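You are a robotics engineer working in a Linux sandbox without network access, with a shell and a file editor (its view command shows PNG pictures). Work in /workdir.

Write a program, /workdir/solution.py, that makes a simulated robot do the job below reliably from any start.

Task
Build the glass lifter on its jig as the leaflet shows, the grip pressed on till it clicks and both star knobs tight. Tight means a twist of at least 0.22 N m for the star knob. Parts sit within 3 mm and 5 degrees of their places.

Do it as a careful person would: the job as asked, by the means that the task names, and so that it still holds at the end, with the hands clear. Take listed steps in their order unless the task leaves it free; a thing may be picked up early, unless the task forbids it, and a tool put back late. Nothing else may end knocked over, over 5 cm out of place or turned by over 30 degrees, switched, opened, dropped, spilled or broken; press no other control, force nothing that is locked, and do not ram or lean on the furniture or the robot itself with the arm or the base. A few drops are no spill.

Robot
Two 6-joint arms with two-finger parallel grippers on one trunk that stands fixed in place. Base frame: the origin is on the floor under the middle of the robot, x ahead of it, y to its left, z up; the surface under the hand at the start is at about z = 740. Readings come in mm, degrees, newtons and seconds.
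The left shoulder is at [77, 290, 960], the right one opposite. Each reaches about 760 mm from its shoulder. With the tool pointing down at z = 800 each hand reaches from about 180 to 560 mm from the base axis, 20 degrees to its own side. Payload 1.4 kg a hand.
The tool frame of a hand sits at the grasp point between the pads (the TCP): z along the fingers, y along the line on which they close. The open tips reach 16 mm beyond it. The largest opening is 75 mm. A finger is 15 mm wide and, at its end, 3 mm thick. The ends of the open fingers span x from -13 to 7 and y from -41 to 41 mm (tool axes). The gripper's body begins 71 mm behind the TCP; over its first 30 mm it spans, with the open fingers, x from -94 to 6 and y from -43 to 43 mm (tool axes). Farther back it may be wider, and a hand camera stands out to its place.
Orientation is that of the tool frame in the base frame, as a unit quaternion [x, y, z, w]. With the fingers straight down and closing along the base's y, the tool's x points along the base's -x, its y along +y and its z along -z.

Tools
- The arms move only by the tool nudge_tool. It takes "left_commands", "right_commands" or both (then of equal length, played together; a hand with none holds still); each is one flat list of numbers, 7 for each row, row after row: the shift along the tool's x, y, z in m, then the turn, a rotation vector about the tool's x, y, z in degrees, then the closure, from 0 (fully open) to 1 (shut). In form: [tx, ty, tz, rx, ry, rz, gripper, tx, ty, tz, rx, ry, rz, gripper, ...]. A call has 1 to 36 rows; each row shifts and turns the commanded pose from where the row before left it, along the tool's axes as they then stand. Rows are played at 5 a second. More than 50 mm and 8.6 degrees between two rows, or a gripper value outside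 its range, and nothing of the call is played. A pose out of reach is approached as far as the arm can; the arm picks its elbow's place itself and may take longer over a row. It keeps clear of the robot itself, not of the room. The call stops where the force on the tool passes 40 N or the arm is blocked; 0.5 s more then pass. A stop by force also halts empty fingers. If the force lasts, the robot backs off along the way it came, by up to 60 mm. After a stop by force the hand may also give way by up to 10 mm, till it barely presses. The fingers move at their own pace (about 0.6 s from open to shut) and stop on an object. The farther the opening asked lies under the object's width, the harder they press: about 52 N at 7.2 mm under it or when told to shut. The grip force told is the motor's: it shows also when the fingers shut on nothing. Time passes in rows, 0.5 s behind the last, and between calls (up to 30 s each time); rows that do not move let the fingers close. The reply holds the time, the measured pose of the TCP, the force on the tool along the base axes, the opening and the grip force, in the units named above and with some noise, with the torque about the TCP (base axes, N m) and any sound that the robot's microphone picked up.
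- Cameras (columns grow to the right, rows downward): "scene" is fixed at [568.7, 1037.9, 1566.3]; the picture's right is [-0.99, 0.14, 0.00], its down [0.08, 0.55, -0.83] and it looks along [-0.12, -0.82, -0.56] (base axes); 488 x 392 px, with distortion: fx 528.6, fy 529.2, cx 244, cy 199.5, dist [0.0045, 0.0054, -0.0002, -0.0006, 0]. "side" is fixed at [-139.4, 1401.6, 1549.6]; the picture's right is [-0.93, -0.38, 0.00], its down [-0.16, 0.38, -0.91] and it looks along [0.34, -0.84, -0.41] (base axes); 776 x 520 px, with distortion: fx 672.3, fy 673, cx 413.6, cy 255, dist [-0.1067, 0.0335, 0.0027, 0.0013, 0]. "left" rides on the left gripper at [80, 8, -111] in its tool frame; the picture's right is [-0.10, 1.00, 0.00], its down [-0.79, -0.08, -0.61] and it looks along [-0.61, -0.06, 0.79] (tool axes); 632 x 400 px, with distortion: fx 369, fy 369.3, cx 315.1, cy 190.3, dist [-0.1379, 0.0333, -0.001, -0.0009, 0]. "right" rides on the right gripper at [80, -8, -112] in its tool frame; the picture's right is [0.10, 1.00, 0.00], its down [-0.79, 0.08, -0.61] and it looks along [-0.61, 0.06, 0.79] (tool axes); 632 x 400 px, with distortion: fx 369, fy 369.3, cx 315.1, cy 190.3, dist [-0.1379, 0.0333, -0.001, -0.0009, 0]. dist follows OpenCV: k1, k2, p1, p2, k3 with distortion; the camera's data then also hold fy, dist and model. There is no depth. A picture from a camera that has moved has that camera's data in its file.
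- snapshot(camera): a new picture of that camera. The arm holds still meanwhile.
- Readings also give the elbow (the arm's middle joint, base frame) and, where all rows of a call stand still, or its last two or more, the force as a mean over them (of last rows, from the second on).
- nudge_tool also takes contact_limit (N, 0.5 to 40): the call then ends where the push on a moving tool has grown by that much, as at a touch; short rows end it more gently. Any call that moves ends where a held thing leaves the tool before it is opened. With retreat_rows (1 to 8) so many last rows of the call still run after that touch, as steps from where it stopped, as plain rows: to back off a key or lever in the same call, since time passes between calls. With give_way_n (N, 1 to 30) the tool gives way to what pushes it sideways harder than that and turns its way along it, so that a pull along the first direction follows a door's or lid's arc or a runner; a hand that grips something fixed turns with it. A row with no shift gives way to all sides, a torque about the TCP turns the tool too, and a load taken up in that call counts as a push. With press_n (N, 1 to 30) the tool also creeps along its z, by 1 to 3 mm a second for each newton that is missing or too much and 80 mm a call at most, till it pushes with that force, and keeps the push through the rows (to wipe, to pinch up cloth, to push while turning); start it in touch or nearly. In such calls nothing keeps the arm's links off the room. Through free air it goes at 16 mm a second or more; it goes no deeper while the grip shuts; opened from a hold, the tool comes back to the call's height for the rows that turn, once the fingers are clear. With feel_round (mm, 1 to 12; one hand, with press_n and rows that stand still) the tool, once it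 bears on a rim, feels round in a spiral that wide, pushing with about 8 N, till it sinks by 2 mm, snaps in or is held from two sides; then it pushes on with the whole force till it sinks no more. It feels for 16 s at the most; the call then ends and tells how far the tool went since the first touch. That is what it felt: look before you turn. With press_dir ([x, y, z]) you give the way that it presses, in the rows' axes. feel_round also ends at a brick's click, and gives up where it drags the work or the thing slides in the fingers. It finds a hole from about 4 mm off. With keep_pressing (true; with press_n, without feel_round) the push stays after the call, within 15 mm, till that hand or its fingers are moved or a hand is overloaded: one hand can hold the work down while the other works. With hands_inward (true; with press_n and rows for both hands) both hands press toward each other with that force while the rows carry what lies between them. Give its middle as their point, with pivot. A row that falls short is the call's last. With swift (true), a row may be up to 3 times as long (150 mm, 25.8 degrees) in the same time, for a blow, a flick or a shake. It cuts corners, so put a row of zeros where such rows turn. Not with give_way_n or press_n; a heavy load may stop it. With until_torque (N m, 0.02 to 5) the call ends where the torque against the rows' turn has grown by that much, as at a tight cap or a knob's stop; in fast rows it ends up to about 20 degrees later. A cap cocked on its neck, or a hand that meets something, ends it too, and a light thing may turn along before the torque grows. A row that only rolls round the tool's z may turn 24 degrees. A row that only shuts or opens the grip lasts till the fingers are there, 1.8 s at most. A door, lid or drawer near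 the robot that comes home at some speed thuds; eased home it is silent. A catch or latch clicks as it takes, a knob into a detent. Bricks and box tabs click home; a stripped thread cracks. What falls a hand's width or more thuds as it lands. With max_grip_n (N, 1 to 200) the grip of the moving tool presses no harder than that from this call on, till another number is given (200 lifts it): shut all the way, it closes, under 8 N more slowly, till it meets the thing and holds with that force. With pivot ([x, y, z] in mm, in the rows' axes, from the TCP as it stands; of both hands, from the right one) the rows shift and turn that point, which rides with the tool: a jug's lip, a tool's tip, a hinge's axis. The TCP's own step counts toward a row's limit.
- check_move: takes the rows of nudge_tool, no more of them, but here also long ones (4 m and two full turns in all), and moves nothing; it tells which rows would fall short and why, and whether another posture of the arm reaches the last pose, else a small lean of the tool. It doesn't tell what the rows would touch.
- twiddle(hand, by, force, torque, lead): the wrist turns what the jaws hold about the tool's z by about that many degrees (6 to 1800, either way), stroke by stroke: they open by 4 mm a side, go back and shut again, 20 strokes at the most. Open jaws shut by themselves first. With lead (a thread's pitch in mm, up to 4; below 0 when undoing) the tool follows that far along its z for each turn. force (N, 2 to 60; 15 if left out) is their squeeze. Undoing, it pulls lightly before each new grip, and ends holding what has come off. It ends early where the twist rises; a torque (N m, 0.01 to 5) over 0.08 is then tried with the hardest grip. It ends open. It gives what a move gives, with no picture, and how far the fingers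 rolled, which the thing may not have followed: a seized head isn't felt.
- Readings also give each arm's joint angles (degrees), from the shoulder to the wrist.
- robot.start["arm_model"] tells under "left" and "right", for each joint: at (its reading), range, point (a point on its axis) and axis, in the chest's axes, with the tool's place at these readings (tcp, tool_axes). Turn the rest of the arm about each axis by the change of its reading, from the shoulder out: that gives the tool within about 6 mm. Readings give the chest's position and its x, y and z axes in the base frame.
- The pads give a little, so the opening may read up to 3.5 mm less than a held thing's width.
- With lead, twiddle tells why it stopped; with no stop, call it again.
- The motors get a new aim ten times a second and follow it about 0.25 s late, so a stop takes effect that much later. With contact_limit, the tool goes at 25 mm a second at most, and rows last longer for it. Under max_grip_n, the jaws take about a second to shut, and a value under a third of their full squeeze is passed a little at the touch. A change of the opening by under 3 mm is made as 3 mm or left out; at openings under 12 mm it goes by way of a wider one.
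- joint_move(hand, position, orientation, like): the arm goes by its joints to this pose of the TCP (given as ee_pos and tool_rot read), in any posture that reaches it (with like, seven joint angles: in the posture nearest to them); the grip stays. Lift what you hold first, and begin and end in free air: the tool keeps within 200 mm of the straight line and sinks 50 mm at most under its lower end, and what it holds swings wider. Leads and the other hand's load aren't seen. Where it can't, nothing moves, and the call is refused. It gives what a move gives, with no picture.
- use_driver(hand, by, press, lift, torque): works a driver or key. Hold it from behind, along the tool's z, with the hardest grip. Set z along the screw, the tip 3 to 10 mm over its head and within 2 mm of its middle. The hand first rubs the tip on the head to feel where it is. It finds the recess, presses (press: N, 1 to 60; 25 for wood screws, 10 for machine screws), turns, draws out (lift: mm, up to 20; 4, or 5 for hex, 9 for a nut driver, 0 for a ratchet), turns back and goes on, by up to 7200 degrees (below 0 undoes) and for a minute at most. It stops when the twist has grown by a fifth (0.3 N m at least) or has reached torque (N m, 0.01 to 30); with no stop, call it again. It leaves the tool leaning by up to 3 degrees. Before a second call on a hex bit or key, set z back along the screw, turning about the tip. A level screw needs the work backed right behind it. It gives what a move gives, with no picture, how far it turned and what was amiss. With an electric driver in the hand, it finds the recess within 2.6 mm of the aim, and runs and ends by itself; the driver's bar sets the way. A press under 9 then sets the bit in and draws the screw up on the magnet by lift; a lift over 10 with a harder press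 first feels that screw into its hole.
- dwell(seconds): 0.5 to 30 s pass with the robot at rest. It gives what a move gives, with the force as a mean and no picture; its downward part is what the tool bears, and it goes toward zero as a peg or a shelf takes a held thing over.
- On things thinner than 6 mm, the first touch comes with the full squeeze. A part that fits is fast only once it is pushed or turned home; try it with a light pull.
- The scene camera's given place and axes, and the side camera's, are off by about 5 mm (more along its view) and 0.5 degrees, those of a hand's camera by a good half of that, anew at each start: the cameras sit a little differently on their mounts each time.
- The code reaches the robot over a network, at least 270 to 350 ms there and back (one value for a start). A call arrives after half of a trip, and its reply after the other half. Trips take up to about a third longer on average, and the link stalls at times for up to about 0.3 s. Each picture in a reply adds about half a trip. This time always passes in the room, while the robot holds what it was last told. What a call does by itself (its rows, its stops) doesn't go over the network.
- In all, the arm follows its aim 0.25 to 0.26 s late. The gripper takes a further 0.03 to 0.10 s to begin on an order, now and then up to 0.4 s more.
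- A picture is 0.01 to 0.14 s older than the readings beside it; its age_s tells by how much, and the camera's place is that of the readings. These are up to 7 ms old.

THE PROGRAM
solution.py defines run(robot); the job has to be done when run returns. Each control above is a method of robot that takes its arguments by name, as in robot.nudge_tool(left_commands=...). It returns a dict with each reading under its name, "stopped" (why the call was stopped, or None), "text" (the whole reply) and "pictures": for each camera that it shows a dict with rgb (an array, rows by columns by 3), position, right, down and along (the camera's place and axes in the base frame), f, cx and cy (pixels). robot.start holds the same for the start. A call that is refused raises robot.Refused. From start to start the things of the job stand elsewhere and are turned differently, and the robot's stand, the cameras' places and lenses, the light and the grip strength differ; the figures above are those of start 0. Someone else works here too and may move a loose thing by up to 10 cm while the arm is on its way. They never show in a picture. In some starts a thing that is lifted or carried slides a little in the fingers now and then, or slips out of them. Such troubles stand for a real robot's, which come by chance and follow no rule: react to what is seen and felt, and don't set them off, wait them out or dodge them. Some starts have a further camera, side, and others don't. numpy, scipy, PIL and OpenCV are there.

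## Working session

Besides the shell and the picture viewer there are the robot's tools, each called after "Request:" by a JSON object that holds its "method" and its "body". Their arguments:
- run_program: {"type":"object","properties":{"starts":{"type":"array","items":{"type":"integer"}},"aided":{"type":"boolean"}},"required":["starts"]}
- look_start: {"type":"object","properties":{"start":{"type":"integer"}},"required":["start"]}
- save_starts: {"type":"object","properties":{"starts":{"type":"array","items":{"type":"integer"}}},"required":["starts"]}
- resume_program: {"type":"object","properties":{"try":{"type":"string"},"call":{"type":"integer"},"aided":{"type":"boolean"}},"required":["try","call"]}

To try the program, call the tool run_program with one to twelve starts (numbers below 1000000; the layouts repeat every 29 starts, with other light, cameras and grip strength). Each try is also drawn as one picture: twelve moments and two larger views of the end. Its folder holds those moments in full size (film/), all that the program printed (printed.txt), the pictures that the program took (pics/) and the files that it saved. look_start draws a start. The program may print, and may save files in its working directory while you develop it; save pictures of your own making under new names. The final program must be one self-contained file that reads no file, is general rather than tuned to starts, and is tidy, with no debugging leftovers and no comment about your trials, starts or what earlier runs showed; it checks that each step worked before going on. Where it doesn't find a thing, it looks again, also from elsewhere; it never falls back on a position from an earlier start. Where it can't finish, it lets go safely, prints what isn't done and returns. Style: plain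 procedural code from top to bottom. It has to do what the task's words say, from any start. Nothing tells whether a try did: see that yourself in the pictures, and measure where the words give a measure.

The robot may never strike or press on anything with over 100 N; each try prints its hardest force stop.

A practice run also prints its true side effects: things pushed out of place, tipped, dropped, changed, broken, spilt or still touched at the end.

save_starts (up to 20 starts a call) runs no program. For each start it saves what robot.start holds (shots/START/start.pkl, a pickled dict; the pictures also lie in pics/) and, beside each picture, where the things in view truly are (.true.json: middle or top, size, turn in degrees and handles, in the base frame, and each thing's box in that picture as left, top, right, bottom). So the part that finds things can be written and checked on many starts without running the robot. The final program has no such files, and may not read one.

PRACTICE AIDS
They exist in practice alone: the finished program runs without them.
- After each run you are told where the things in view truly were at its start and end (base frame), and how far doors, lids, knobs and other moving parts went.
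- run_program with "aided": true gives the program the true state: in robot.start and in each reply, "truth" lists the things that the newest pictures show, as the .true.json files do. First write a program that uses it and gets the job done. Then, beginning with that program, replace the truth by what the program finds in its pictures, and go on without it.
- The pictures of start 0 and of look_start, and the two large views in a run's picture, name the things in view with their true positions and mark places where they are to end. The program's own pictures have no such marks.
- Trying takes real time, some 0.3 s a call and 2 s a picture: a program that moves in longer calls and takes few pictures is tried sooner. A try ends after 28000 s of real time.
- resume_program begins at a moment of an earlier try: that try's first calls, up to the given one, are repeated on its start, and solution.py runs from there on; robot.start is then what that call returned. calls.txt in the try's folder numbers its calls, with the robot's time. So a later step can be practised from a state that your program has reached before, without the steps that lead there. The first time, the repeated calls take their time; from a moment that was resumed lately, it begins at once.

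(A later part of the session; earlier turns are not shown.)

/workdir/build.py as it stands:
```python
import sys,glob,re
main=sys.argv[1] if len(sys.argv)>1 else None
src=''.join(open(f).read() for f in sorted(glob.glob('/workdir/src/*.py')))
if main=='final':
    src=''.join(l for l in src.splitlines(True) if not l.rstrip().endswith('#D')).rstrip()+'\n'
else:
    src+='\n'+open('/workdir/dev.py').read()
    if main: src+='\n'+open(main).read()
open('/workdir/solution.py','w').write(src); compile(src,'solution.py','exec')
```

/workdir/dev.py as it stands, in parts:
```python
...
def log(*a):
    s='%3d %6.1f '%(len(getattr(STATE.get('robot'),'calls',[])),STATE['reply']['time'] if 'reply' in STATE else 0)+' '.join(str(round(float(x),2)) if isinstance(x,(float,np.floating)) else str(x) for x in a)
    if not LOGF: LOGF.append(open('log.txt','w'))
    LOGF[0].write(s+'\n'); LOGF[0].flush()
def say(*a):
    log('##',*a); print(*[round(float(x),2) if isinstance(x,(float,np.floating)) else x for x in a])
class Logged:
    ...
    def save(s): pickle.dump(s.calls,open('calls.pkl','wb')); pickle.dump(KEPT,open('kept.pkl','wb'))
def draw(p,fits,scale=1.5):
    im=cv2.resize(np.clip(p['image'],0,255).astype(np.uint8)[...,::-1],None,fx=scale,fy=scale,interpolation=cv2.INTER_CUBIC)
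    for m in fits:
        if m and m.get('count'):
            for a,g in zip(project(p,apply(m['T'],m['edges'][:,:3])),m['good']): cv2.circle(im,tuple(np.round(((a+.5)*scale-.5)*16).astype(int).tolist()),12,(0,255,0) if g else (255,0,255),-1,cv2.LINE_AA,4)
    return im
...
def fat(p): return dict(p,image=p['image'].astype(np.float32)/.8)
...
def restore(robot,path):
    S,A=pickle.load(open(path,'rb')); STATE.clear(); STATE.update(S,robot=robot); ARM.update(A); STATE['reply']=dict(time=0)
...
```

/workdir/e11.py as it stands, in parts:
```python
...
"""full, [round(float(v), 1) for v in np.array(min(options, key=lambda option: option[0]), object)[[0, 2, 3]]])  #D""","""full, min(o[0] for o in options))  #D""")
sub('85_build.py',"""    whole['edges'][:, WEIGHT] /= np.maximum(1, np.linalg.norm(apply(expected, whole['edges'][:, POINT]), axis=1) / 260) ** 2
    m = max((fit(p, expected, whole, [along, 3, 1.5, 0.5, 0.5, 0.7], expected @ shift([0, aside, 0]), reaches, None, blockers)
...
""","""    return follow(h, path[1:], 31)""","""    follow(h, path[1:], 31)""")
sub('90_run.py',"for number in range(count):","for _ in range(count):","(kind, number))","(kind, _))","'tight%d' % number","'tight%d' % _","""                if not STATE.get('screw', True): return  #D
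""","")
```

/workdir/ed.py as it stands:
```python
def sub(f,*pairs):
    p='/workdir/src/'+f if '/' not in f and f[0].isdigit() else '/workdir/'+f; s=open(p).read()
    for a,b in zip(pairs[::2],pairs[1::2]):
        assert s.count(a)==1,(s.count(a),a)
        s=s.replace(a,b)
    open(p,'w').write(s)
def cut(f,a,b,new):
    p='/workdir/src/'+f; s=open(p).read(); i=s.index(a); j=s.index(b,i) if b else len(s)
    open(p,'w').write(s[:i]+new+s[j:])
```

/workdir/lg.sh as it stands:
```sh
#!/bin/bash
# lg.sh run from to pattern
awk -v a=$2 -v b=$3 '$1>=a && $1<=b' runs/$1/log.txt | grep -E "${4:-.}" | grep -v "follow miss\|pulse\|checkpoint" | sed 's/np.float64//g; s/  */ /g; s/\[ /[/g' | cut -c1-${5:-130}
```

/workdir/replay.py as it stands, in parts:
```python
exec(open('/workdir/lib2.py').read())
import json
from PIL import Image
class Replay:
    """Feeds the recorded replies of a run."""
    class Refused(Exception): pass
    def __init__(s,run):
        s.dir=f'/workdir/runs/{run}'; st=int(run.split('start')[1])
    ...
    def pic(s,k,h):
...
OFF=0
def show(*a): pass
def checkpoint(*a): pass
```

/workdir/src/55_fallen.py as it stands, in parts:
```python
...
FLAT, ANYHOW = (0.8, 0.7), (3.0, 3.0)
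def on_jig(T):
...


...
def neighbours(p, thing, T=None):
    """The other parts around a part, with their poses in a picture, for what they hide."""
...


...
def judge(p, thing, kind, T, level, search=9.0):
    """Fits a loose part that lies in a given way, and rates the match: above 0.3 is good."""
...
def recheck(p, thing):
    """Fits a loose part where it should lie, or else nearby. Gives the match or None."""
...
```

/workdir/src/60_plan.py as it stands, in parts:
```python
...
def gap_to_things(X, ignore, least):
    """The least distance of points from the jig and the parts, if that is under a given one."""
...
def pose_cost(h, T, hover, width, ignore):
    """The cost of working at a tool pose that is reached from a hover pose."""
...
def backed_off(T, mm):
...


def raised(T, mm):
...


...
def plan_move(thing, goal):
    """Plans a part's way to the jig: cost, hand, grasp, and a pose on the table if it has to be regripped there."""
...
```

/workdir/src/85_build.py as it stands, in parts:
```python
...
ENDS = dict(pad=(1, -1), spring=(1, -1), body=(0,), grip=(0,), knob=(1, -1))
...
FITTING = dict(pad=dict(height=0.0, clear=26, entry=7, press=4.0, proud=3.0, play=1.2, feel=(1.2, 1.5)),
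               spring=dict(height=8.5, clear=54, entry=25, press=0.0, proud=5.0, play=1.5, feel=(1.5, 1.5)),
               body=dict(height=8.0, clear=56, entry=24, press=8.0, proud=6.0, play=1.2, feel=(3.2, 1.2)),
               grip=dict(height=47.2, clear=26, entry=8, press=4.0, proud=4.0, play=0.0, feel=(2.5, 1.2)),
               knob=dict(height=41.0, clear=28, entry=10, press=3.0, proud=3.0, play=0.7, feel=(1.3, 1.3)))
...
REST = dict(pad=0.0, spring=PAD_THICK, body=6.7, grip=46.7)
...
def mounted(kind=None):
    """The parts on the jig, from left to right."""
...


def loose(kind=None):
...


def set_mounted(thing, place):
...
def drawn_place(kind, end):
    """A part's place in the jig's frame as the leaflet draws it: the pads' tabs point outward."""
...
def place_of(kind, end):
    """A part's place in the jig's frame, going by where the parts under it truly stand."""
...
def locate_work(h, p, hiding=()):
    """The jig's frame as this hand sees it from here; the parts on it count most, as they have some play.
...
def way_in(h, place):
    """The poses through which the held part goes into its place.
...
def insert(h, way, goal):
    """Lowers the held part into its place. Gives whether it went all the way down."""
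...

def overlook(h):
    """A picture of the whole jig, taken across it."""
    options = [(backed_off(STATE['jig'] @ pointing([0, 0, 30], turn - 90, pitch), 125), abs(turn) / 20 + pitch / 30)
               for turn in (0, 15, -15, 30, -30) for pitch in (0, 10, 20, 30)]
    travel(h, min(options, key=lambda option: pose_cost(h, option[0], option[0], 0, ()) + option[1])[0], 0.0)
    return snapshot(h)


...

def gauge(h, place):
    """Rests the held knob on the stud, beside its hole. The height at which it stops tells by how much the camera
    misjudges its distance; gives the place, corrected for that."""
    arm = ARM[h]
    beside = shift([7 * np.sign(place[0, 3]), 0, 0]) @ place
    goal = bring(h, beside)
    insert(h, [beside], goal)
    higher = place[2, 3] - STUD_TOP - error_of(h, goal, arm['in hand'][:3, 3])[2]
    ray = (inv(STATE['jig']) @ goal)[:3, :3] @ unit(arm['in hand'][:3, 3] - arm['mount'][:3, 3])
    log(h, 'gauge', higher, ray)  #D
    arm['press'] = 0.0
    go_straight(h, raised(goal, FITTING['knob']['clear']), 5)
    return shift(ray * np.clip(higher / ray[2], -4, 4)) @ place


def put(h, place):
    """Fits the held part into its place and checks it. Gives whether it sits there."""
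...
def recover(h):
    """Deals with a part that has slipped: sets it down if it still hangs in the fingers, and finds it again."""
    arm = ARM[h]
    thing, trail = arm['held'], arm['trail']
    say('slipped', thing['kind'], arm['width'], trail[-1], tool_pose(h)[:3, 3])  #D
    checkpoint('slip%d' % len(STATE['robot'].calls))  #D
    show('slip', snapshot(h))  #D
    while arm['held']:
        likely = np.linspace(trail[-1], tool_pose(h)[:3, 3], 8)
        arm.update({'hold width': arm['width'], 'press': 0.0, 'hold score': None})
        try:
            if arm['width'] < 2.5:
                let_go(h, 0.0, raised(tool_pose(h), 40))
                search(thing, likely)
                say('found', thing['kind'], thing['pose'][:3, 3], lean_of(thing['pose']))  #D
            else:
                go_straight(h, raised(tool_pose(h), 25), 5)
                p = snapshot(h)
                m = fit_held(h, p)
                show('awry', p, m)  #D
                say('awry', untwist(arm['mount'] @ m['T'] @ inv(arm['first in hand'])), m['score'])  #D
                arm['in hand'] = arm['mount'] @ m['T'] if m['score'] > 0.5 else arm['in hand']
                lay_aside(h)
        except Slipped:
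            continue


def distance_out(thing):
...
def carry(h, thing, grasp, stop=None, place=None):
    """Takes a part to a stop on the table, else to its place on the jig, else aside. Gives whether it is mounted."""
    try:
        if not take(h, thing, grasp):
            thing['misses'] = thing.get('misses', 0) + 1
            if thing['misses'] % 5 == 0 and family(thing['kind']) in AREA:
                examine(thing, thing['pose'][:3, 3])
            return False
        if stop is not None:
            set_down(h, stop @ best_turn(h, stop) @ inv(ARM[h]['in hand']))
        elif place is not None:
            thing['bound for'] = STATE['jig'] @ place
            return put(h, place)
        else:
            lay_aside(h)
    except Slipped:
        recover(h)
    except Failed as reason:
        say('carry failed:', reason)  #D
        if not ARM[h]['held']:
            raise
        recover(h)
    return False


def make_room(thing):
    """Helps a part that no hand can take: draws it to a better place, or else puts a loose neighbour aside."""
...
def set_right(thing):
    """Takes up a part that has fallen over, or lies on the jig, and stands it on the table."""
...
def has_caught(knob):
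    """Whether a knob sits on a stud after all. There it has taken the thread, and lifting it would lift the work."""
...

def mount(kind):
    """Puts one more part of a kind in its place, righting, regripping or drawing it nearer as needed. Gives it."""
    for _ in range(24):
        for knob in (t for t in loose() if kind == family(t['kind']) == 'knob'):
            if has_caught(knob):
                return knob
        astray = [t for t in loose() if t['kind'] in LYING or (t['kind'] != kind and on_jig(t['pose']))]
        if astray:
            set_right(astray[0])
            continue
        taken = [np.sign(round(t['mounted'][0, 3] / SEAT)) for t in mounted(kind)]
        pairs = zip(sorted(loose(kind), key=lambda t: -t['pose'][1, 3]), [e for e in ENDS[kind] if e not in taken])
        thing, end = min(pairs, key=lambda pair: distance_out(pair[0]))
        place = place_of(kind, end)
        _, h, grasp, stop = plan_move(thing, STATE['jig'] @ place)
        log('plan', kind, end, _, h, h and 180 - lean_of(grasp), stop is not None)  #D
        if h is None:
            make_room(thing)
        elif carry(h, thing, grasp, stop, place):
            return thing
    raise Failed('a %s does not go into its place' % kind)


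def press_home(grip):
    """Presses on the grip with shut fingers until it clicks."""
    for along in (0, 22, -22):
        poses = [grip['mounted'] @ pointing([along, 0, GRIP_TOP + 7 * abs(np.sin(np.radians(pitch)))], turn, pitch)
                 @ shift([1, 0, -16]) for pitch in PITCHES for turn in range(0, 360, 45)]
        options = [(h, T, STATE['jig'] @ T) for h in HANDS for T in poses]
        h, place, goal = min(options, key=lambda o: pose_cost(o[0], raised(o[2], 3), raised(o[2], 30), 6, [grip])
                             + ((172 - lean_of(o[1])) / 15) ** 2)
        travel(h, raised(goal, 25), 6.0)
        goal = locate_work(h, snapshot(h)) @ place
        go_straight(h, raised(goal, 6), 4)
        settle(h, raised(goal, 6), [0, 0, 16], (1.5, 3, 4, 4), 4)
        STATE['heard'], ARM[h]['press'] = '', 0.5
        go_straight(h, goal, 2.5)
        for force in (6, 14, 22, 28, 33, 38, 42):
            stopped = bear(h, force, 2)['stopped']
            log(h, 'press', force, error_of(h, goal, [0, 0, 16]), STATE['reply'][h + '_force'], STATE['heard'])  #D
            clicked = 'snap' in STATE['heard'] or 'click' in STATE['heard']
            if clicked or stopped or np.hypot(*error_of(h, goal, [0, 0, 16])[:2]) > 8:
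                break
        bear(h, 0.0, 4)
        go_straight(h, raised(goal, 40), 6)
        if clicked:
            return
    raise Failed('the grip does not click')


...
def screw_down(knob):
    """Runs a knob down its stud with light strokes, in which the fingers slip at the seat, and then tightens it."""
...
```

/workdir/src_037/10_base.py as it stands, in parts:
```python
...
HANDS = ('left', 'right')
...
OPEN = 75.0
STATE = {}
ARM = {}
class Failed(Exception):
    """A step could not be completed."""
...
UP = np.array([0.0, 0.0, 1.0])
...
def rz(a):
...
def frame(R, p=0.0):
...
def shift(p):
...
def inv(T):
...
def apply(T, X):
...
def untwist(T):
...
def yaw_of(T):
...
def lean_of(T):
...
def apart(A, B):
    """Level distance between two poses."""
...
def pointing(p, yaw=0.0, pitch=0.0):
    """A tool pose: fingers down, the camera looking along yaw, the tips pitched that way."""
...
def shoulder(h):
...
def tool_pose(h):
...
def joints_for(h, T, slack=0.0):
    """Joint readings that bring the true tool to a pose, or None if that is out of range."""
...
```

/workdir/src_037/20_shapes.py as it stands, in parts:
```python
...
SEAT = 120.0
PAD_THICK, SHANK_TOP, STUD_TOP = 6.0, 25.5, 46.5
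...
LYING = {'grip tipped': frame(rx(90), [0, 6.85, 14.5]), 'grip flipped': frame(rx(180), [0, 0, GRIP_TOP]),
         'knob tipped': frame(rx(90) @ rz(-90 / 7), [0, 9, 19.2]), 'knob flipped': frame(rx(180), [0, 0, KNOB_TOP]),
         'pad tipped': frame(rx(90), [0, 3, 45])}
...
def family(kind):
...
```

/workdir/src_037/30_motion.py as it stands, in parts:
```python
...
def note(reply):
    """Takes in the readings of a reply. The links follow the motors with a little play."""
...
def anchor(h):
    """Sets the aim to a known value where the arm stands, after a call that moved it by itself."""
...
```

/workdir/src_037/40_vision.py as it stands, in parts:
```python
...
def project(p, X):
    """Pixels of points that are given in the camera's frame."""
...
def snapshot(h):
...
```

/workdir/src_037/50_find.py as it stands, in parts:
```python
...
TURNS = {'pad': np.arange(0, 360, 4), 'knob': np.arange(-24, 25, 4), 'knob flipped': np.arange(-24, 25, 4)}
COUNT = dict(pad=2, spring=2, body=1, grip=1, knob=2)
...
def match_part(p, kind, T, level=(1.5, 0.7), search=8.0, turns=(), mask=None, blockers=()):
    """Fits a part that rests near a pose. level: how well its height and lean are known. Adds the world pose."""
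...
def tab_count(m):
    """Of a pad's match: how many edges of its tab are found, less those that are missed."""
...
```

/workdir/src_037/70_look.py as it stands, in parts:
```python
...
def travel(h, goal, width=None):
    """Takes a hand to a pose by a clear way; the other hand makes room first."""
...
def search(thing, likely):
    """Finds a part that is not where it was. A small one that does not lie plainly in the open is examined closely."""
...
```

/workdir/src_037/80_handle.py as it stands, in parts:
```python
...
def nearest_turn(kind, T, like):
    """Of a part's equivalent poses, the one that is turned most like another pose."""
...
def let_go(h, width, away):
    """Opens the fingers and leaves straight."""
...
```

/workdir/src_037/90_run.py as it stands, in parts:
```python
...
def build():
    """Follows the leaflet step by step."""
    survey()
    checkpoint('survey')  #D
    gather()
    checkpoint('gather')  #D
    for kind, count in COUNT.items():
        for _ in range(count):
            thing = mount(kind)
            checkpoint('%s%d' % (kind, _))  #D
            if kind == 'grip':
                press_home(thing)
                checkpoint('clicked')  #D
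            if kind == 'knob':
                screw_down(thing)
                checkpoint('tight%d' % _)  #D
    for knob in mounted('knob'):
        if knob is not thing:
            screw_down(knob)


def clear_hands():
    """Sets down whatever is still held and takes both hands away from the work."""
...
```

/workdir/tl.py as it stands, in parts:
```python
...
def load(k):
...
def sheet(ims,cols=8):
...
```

```bash
cd /workdir && cat > u1.py <<'EOF'
exec(open('tl.py').read())
run='037_start199'
S,A=pickle.load(open(f'runs/{run}/cp_pad0.pkl','rb'))
K=pickle.load(open(f'runs/{run}/kept.pkl','rb')); out=[]
n=0
for k in K:
    if 117<=k['call']<=135 and k['name'].startswith(('look_','search')) and n<5:
        n+=1
        STATE.update(S); h=k['p']['hand']; ARM[h]=k['arm']; STATE.update(things=k['things'],jig=k['jig']); p=fat(k['p']); STATE['reply']=dict(time=0)
        th=[t for t in k['things'] if family(t['kind'])=='pad' and 'mounted' not in t][0]
        t0=time.time(); m=recheck(p,th)
        print(k['call'],k['name'],th['kind'],m and (m['kind'],m['pose'][:3,3].round(),round(lean_of(m['pose'])),round(yaw_of(m['pose'])),round(m['score'],2),round(float(m['colour']),2),round(m['merit'],2)),round(time.time()-t0,1))
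        if m:
            u=project(p,m['T'][:3,3]); im=draw(p,[m],2); r=int(np.clip(2*369/m['T'][2,3]*75,40,400))
            im=cv2.getRectSubPix(im,(2*r,2*r),tuple(2*u)); out.append(cv2.rotate(cv2.resize(im,(260,260)),cv2.ROTATE_180))
sheet(out,5)
# plan check
STATE.update(S); ARM.update(A)
th=loose('pad')[0]; print([ (t['kind'],t['pose'][:2,3].round()) for t in loose()])
c,h,g,stop=plan_move(th,STATE['jig']@place_of('pad',1)); print(c,h,180-lean_of(g),yaw_of(g),stop)
for T in way_in.__globals__['PAD_DIP'],np.eye(4): print(joints_for(h,STATE['jig']@place_of('pad',1)@T@g))
EOF
rm -f tmp/m.png; python u1.py
```

```text
117 look_pad pad ('pad', array([442., 313., 748.]), 11, 92, 0.96, 1.16, np.float64(1.15)) 3.7
119 look_pad pad ('pad', array([441., 313., 748.]), 11, 92, 0.95, 1.17, np.float64(1.13)) 5.3
121 look_pad pad ('pad', array([442., 313., 750.]), 11, 92, 0.91, 1.17, np.float64(1.03)) 3.7
123 search pad ('pad', array([440., 307., 747.]), 11, -78, 0.86, 1.13, np.float64(0.9)) 2.6
125 search pad ('pad', array([442., 306., 748.]), 11, 5, 0.86, 1.1, np.float64(0.58)) 2.5
[('pad', array([440., 321.])), ('spring', array([510., 129.])), ('spring', array([ 616., -215.])), ('body', array([ 328., -153.])), ('grip', array([ 640., -399.])), ('knob', array([572., 126.])), ('knob', array([ 480., -390.]))]
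1.4629102861715333 left 23.0 89.99999999999999 None
[-38.45  58.81 -29.99 -49.84  15.9   34.77]
[-37.32  56.26 -23.6  -56.81  11.83  34.84]
```

View /workdir/tmp/m.png

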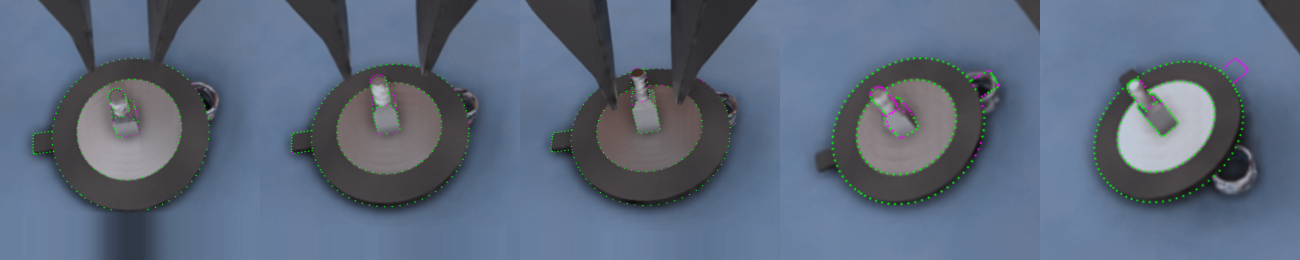

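```bash
cd /workdir && cat > /tmp/e.py <<'EOF'
import sys; sys.path.insert(0,'/workdir')
from ed import *
cut('85_build.py','def overlook(h):','def gauge(h, place):','''def overlook(h, along=0.0, height=125, turns=(0, 15, -15, 30, -30)):
    """A picture of the jig, taken across it."""
    options = [(backed_off(STATE['jig'] @ pointing([along, 0, 30], turn - 90, pitch), height),
                abs(turn) / 20 + pitch / 30) for turn in turns for pitch in (0, 10, 20, 30)]
    travel(h, min(options, key=lambda option: pose_cost(h, option[0], option[0], 0, ()) + option[1])[0], 0.0)
    return snapshot(h)


def find_in_place(h, p, thing, place):
    """The pose of a part near its place, in the jig's frame, or None; and whether it sits there. Near its place, a
    part lies low and level only if it has gone in."""
    kind = thing['kind']
    work = locate_work(h, p, [thing])
    if kind == 'spring':
        place = frame(place[:3, :3], [*place[:2, 3], PAD_THICK])
    expected = work @ nearest_turn(kind, place, inv(work) @ thing['pose'])
    level = (0.5, 0.3) if kind == 'spring' else (3, 2)
    turns, others = TURNS['knob'] if kind == 'knob' else (), neighbours(p, thing)
    m = max((match_part(p, kind, expected, level, radius, turns, None, others) for radius in (1.5, 5)),
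            key=lambda tried: tried['score'])
    if kind == 'pad' and tab_count(m) < -4:
        m = judge(p, thing, kind, m['pose'], FLAT, 3.0)
    show('placed', p, m)  #D
    off = untwist(inv(nearest_turn(kind, work @ place, m['pose'])) @ m['pose'])
    log(kind, 'placed', off.round(1), m['score'], m['count'])  #D
    if m['score'] < (0.42 if kind == 'spring' else 0.5):
        return None, False
    lean = np.hypot(*off[3:5] / dict(knob=(6, 6), grip=(9, 3.5)).get(kind, (3.5, 3.5)))
    level = off[2] <= FITTING[kind]['proud'] and lean <= 1
    return inv(work) @ m['pose'], level and np.hypot(*off[:2]) <= 4.5 and (kind == 'knob' or abs(off[5]) <= 4)


def inspect(h, p, thing, place):
    """Looks whether a part that has just been put on sits in its place, and notes where it is."""
    kind = thing['kind']
    seen, sits = find_in_place(h, p, thing, place)
    if not sits:
        thing['pose'] = thing['pose'] if seen is None else STATE['jig'] @ seen
        return False
    aside = np.clip(seen[:2, 3] - place[:2, 3], -FITTING[kind]['play'], FITTING[kind]['play'])
    turn = nearest_turn(kind, place, seen) if kind in ('spring', 'grip') else seen
    set_mounted(thing, frame(rz(yaw_of(turn)), [*place[:2, 3] + aside, REST.get(kind, seen[2, 3])]))
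    if kind == 'body':
        middle = nearest_turn(kind, thing['mounted'], np.eye(4)) @ shift([0, 0, -thing['mounted'][2, 3]])
        for pad, spring, end in zip(mounted('pad'), mounted('spring'), ENDS['pad']):
            set_mounted(pad, middle @ drawn_place('pad', end))
            set_mounted(spring, raised(pad['mounted'], PAD_THICK))
    return True


def still_sits(thing):
    """Whether one of two looks shows a mounted part in its place."""
    h = min(HANDS, key=lambda hand: apart(shift(shoulder(hand)), thing['pose']))
    along, height = thing['mounted'][0, 3], 125 if thing['kind'] == 'body' else 85
    return any(find_in_place(h, overlook(h, along, height, turns), thing, thing['mounted'])[1]
               for turns in ((0, 15, -15, 30, -30), (45, -45, 60, -60, 75, -75)))


def review():
    """Checks the parts that merely rest on the jig. One that has left its place is loose again, with all above it."""
    resting = [] if mounted('grip') else mounted('body') or mounted()
    gone = [thing for thing in resting if not still_sits(thing)]
    gone = [t for t in resting if any(apart(t['pose'], g['pose']) < 20 and t['pose'][2, 3] >= g['pose'][2, 3]
                                      for g in gone)]
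    log('review', [t['kind'] for t in resting], 'gone', [t['kind'] for t in gone])  #D
    for thing in gone:
        del thing['mounted']
    for thing in gone:
        search(thing, [thing['pose'][:3, 3]])


''')
sub('85_build.py',
"""        likely = np.linspace(trail[-1], tool_pose(h)[:3, 3], 8)
""",
"""        likely, tips = np.linspace(trail[-1], tool_pose(h)[:3, 3], 8), apply(tool_pose(h), np.outer((0, 8, 16), UP))
        empty = arm['width'] < 2.5
        caught = abs(arm['width'] - arm['hold width']) > 3 and gap_to_things(tips, [thing], 10) < 9
""",
"""            if arm['width'] < 2.5:
                let_go(h, 0.0, raised(tool_pose(h), 40))
""",
"""            if empty or caught:
                let_go(h, 0.0 if empty else min(OPEN, arm['width'] + 13), raised(tool_pose(h), 40))
""",
'''    """Deals with a part that has slipped: sets it down if it still hangs in the fingers, and finds it again."""
''','''    """Deals with a part that has slipped: sets it down if it still hangs in the fingers, and finds it again. Fingers
    that may have shut on something else open where they are."""
''')
EOF
python /tmp/e.py; grep -n "def carry" -A32 src/85_build.py | head -5; grep -n "def cut" -A12 ed.py
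```

```text
276:def carry(h, thing, grasp, stop=None, place=None):
277-    """Takes a part to a stop on the table, else to its place on the jig, else aside. Gives whether it is mounted."""
278-    try:
279-        if not take(h, thing, grasp):
280-            thing['misses'] = thing.get('misses', 0) + 1
7:def cut(f,a,b,new):
8-    p='/workdir/src/'+f; s=open(p).read(); i=s.index(a); j=s.index(b,i) if b else len(s)
9-    open(p,'w').write(s[:i]+new+s[j:])
```

```bash
cd /workdir && cat > /tmp/e.py <<'EOF'
import sys; sys.path.insert(0,'/workdir')
from ed import *
cut('85_build.py','def mount(kind):','def press_home','''def mount():
    """Puts the next part in its place, righting, regripping or drawing it nearer as needed. Gives it."""
    for _ in range(28):
        kind = next(kind for kind in COUNT if len(mounted(kind)) < COUNT[kind])
        for knob in (t for t in loose() if kind == family(t['kind']) == 'knob'):
            if has_caught(knob):
                return knob
        astray = [t for t in loose() if t['kind'] in LYING or (t['kind'] != kind and on_jig(t['pose']))]
        if astray:
            set_right(max(astray, key=lambda t: t['pose'][2, 3]))
            continue
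        if STATE.pop('mishap', False):
            review()
            continue
        taken = [np.sign(round(t['mounted'][0, 3] / SEAT)) for t in mounted(kind)]
        pairs = zip(sorted(loose(kind), key=lambda t: -t['pose'][1, 3]), [e for e in ENDS[kind] if e not in taken])
        thing, end = min(pairs, key=lambda pair: distance_out(pair[0]))
        place = place_of(kind, end)
        _, h, grasp, stop = plan_move(thing, STATE['jig'] @ place)
        log('plan', kind, end, _, h, h and 180 - lean_of(grasp), stop is not None)  #D
        if h is None:
            make_room(thing)
        elif carry(h, thing, grasp, stop, place):
            return thing
    raise Failed('a %s does not go into its place' % kind)


''')
sub('85_build.py',
"""            return put(h, place)
        else:
""","""            STATE['mishap'] = not put(h, place)
            return not STATE['mishap']
        else:
""",
"""    thing, trail = arm['held'], arm['trail']
""","""    thing, trail = arm['held'], arm['trail']
    STATE['mishap'] = True
""")
sub('90_run.py',
"""    for kind, count in COUNT.items():
        for _ in range(count):
            thing = mount(kind)
            checkpoint('%s%d' % (kind, _))  #D
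            if kind == 'grip':
                press_home(thing)
                checkpoint('clicked')  #D
            if kind == 'knob':
                screw_down(thing)
                checkpoint('tight%d' % _)  #D
    for knob in mounted('knob'):
        if knob is not thing:
            screw_down(knob)
""","""    for _ in range(2 * len(STATE['things'])):
        thing = mount()
        checkpoint('%s%d' % (thing['kind'], len(mounted(thing['kind'])) - 1))  #D
        if thing['kind'] == 'grip':
            press_home(thing)
            checkpoint('clicked')  #D
        if thing['kind'] == 'knob':
            screw_down(thing)
            checkpoint('tight%d' % (len(mounted('knob')) - 1))  #D
        if not loose():
            return screw_down(next(knob for knob in mounted('knob') if knob is not thing))
    raise Failed('the parts do not stay in their places')
""")
EOF
python /tmp/e.py; python build.py m_c.py; grep -n "14[3-7]\|^ *17[5-7]" runs/037_start200/calls.txt | head -12 | cut -c1-160; cat m_c.py; grep -n "checkpoint" runs/037_start177/log.txt | cut -c1-60;  grep -n "checkpoint" runs/037_start200/log.txt | cut -c1-60
```

```text
41:41 145.0 s nudge_tool
42:42 145.3 s snapshot
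43:43 147.9 s nudge_tool
143:143 392.1 s snapshot
144:144 395.0 s nudge_tool
145:145 398.1 s nudge_tool
146:146 399.2 s joint_move
147:147 399.5 s snapshot
175:175 491.3 s nudge_tool
176:176 491.7 s snapshot
177:177 497.3 s nudge_tool
525:525 1431.2 s nudge_tool
_run=run
def run(robot):
    robot=Logged(robot)
    try: _run(robot); say('time',STATE['reply']['time'])
    except Exception: say(traceback.format_exc()[-700:])
    robot.save()
34: 30   87.2 checkpoint survey
45: 39  144.1 checkpoint gather
88: 68  209.3 checkpoint pad0
131: 97  282.6 checkpoint pad1
180:127  351.8 checkpoint spring0
227:153  413.6 checkpoint spring1
272:181  474.9 checkpoint body0
350:234  622.6 checkpoint grip0
366:247  650.5 checkpoint clicked
429:281  731.5 checkpoint knob0
557:394 1093.3 checkpoint tight0
627:434 1177.7 checkpoint knob1
753:545 1532.0 checkpoint tight1
35: 30   88.4 checkpoint survey
36: 30   88.4 checkpoint gather
80: 58  176.1 checkpoint pad0
137:100  284.2 checkpoint pad1
190:131  354.5 checkpoint spring0
215:146  399.2 checkpoint slip146
338:226  598.0 checkpoint spring1
397:264  681.6 checkpoint body0
506:329  823.2 checkpoint grip0
522:342  851.8 checkpoint clicked
634:407 1023.5 checkpoint knob0
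```

```bash
cd /workdir && sed -n '151,154p;179,182p' runs/037_start177/calls.txt; cat > m_r.py <<'EOF'
CASES={399.2:('037_start200','slip146','A'),491.3:('037_start200','slip146','B'),413.6:('037_start177','spring1','C')}
def run(robot):
    name,cp,case=CASES[min(CASES,key=lambda t:abs(t-robot.start['time']))]
    robot=Logged(robot); restore(robot,f'/workdir/runs/{name}/cp_{cp}.pkl')
    try:
        note(robot.start)
        for h in HANDS:
            if case!='A': ARM[h].update(held=None,weight=0.0,press=0.0,parked=False,asked=ARM[h]['width'])
            anchor(h)
        if case=='A': recover('left')
        if case=='B': loose('spring')[0]['pose']=shift([599,105,740.])
        STATE['mishap']=True
        while not mounted('body'):
            t=mount(); say('mounted',t['kind'],t['mounted'][:3,3])
        review(); say('loose',[t['kind'] for t in loose()])
        clear_hands(); say('time',STATE['reply']['time'])
    except Exception: say(traceback.format_exc()[-700:])
    robot.save()
EOF
python build.py m_r.py
```

```text
151 410.0 s nudge_tool
152 413.6 s nudge_tool
153 414.1 s snapshot
154 418.3 s nudge_tool
179 469.6 s nudge_tool
180 474.9 s nudge_tool
181 475.2 s snapshot
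182 492.0 s nudge_tool
```

Request:
{"method": "resume_program", "body": {"try": "037_start200", "call": 146}}

```text
start 200: the program ran to its end; ended at 676 s after 102 calls; force stops 0; side effects: none; picture: runs/038_start200/film.png
truly, at the start (base frame, mm): suction pad middle [481.0, 386.0, 763.0], turned -25.0 degrees; coil spring middle [648.0, 34.0, 747.0], turned -57.0 degrees; suction pad middle [441.0, -430.0, 763.0], turned -89.0 degrees; coil spring middle [355.0, -346.0, 747.0], turned 4.0 degrees; lifter body middle [356.0, -144.0, 766.0], turned -93.0 degrees; handle grip middle [569.0, -340.0, 747.0], turned 1.0 degrees; star knob middle [556.0, 172.0, 749.0], turned -66.0 degrees; star knob middle [710.0, -339.0, 749.0], turned 140.0 degrees
truly, at the end (base frame, mm): suction pad middle [503.0, 48.0, 775.0], turned 89.0 degrees; coil spring middle [505.0, 41.0, 766.0], turned -52.0 degrees; suction pad middle [504.0, -206.0, 775.0], turned -90.0 degrees; coil spring middle [504.0, -200.0, 766.0], turned 9.0 degrees; lifter body middle [504.0, -79.0, 785.0], turned -90.0 degrees; handle grip middle [569.0, -340.0, 747.0], turned 1.0 degrees; star knob middle [556.0, 172.0, 749.0], turned -66.0 degrees; star knob middle [710.0, -339.0, 749.0], turned 140.0 degrees
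slipped spring 6.6 [495.49  59.83 825.36] [493.7   50.43 801.76]
found spring stray [480.93  21.23 757.27] 3.4
mounted spring [121.29  -1.79   6.  ]
mounted body [0.78 0.9  6.7 ]
loose ['grip', 'knob', 'knob']
time 675.8
```

Request:
{"method": "resume_program", "body": {"try": "037_start200", "call": 175}}

```text
start 200: the program ran to its end; ended at 831 s after 125 calls; force stops 0; side effects: none; picture: runs/039_start200/film.png
truly, at the start (base frame, mm): suction pad middle [481.0, 386.0, 763.0], turned -25.0 degrees; coil spring middle [648.0, 34.0, 747.0], turned -57.0 degrees; suction pad middle [441.0, -430.0, 763.0], turned -89.0 degrees; coil spring middle [355.0, -346.0, 747.0], turned 4.0 degrees; lifter body middle [356.0, -144.0, 766.0], turned -93.0 degrees; handle grip middle [569.0, -340.0, 747.0], turned 1.0 degrees; star knob middle [556.0, 172.0, 749.0], turned -66.0 degrees; star knob middle [710.0, -339.0, 749.0], turned 140.0 degrees
truly, at the end (base frame, mm): suction pad middle [504.0, 47.0, 775.0], turned 90.0 degrees; coil spring middle [502.0, 41.0, 766.0], turned 174.0 degrees; suction pad middle [505.0, -206.0, 775.0], turned -90.0 degrees; coil spring middle [504.0, -200.0, 766.0], turned 9.0 degrees; lifter body middle [504.0, -80.0, 785.0], turned -90.0 degrees; handle grip middle [569.0, -340.0, 747.0], turned 1.0 degrees; star knob middle [556.0, 172.0, 749.0], turned -70.0 degrees; star knob middle [710.0, -339.0, 749.0], turned 140.0 degrees
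mounted pad [120.36   1.05   0.  ]
mounted spring [120.63   2.55   6.  ]
mounted body [0.64 1.13 6.7 ]
loose ['grip', 'knob', 'knob']
time 831.2
```

```bash
cd /workdir; ./lg.sh 038_start200 0 200 "placed|review|##|plan|set right|bulk" 150; echo; ./lg.sh 039_start200 0 200 "placed|review|##|plan|set right|bulk|spotted" 150
```

```text
 2 401.3 ## slipped spring 6.6 [495.49 59.83 825.36] [493.7 50.43 801.76]
 18 460.3 bulk spring stray [481.12 21.95 769.75] [12.5 7. 12.5] 10.94 [0.27 0.96 -0.06] 9 ((2.584977483333816), 'left')
 18 460.3 ## found spring stray [480.93 21.23 757.27] 3.4
 18 460.3 set right spring stray 2.58 left 16.0
 40 520.6 pad placed [-0.1 0.8 0.5 -0.2 0. -1.5] 0.86 148
 43 532.8 pad placed [0.1 -0.8 1.4 -0.4 -0.3 1.3] 0.87 144
 45 535.7 spring placed [0.1 -0.1 0.1 -0.1 -0. -0. ] 0.73 61
 45 535.7 review ['pad', 'pad', 'spring'] gone []
 45 535.7 plan spring 1 0.93 left 16.0 False
 71 596.9 spring placed [1.5 -0.8 0. 0. -0. 0. ] 0.78 48
 71 596.9 ## mounted spring [121.29 -1.79 6. ]
 71 596.9 plan body 0 1.55 right 8.0 False
 99 665.7 body placed [-0.2 1.7 -1.2 -0. 0. 0.1] 0.88 387
 99 665.7 ## mounted body [0.78 0.9 6.7 ]
101 668.8 body placed [-0. 0.2 0.1 0.3 0. -0. ] 0.89 386
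101 668.8 review ['body'] gone []
101 668.8 ## loose ['grip', 'knob', 'knob']
102 675.8 ## time 675.8

 5 499.3 pad placed [-1.6 3.5 0.2 -1.1 -0.1 -0.1] 0.21 31
 7 503.8 pad placed [2.1 3.1 2.1 0.5 -0.4 0.8] 0.18 24
 10 515.9 pad placed [0.2 -0.9 1.6 -0.5 -0.2 1.6] 0.89 145
 12 519.2 spring placed [0.2 0.1 -0.1 -0.1 0. 0. ] 0.69 58
 12 519.2 review ['pad', 'pad', 'spring'] gone ['pad']
 21 586.8 spotted pad [471.06 315.37 739.97] 0.41 0.76 0.47
 23 594.6 spotted pad [470.27 317.67 738.86] 0.66 0.87 1.11
 25 600.4 spotted pad [468.59 318.27 738.4 ] 1.23 0.82 0.99
 25 600.4 plan pad 1 1.13 left 16.0 False
 67 697.4 pad placed [0.4 1. 1.2 -0. 0.2 0.1] 0.86 142
 67 697.4 ## mounted pad [120.36 1.05 0. ]
 67 697.4 plan spring 1 1.67 left 23.0 False
 96 755.4 spring placed [-1.6 0.7 -0.2 -0.1 0.1 0. ] 0.76 47
 96 755.4 ## mounted spring [120.63 2.55 6. ]
 96 755.4 plan body 0 1.42 right 8.0 False
122 821.4 body placed [0.1 0.8 -1.3 -0. 0.1 -0.3] 0.88 390
122 821.4 ## mounted body [0.64 1.13 6.7 ]
124 824.4 body placed [-0. 0.1 0.1 0. 0.1 -0. ] 0.9 382
124 824.4 review ['body'] gone []
124 824.4 ## loose ['grip', 'knob', 'knob']
125 831.2 ## time 831.2
```

```bash
cd /workdir && python build.py final && awk 'length>120' solution.py | wc -l && python -m py_compile solution.py && python build.py m_c.py && rm -rf src_040 && cp -r src src_040
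```

```text
0
```

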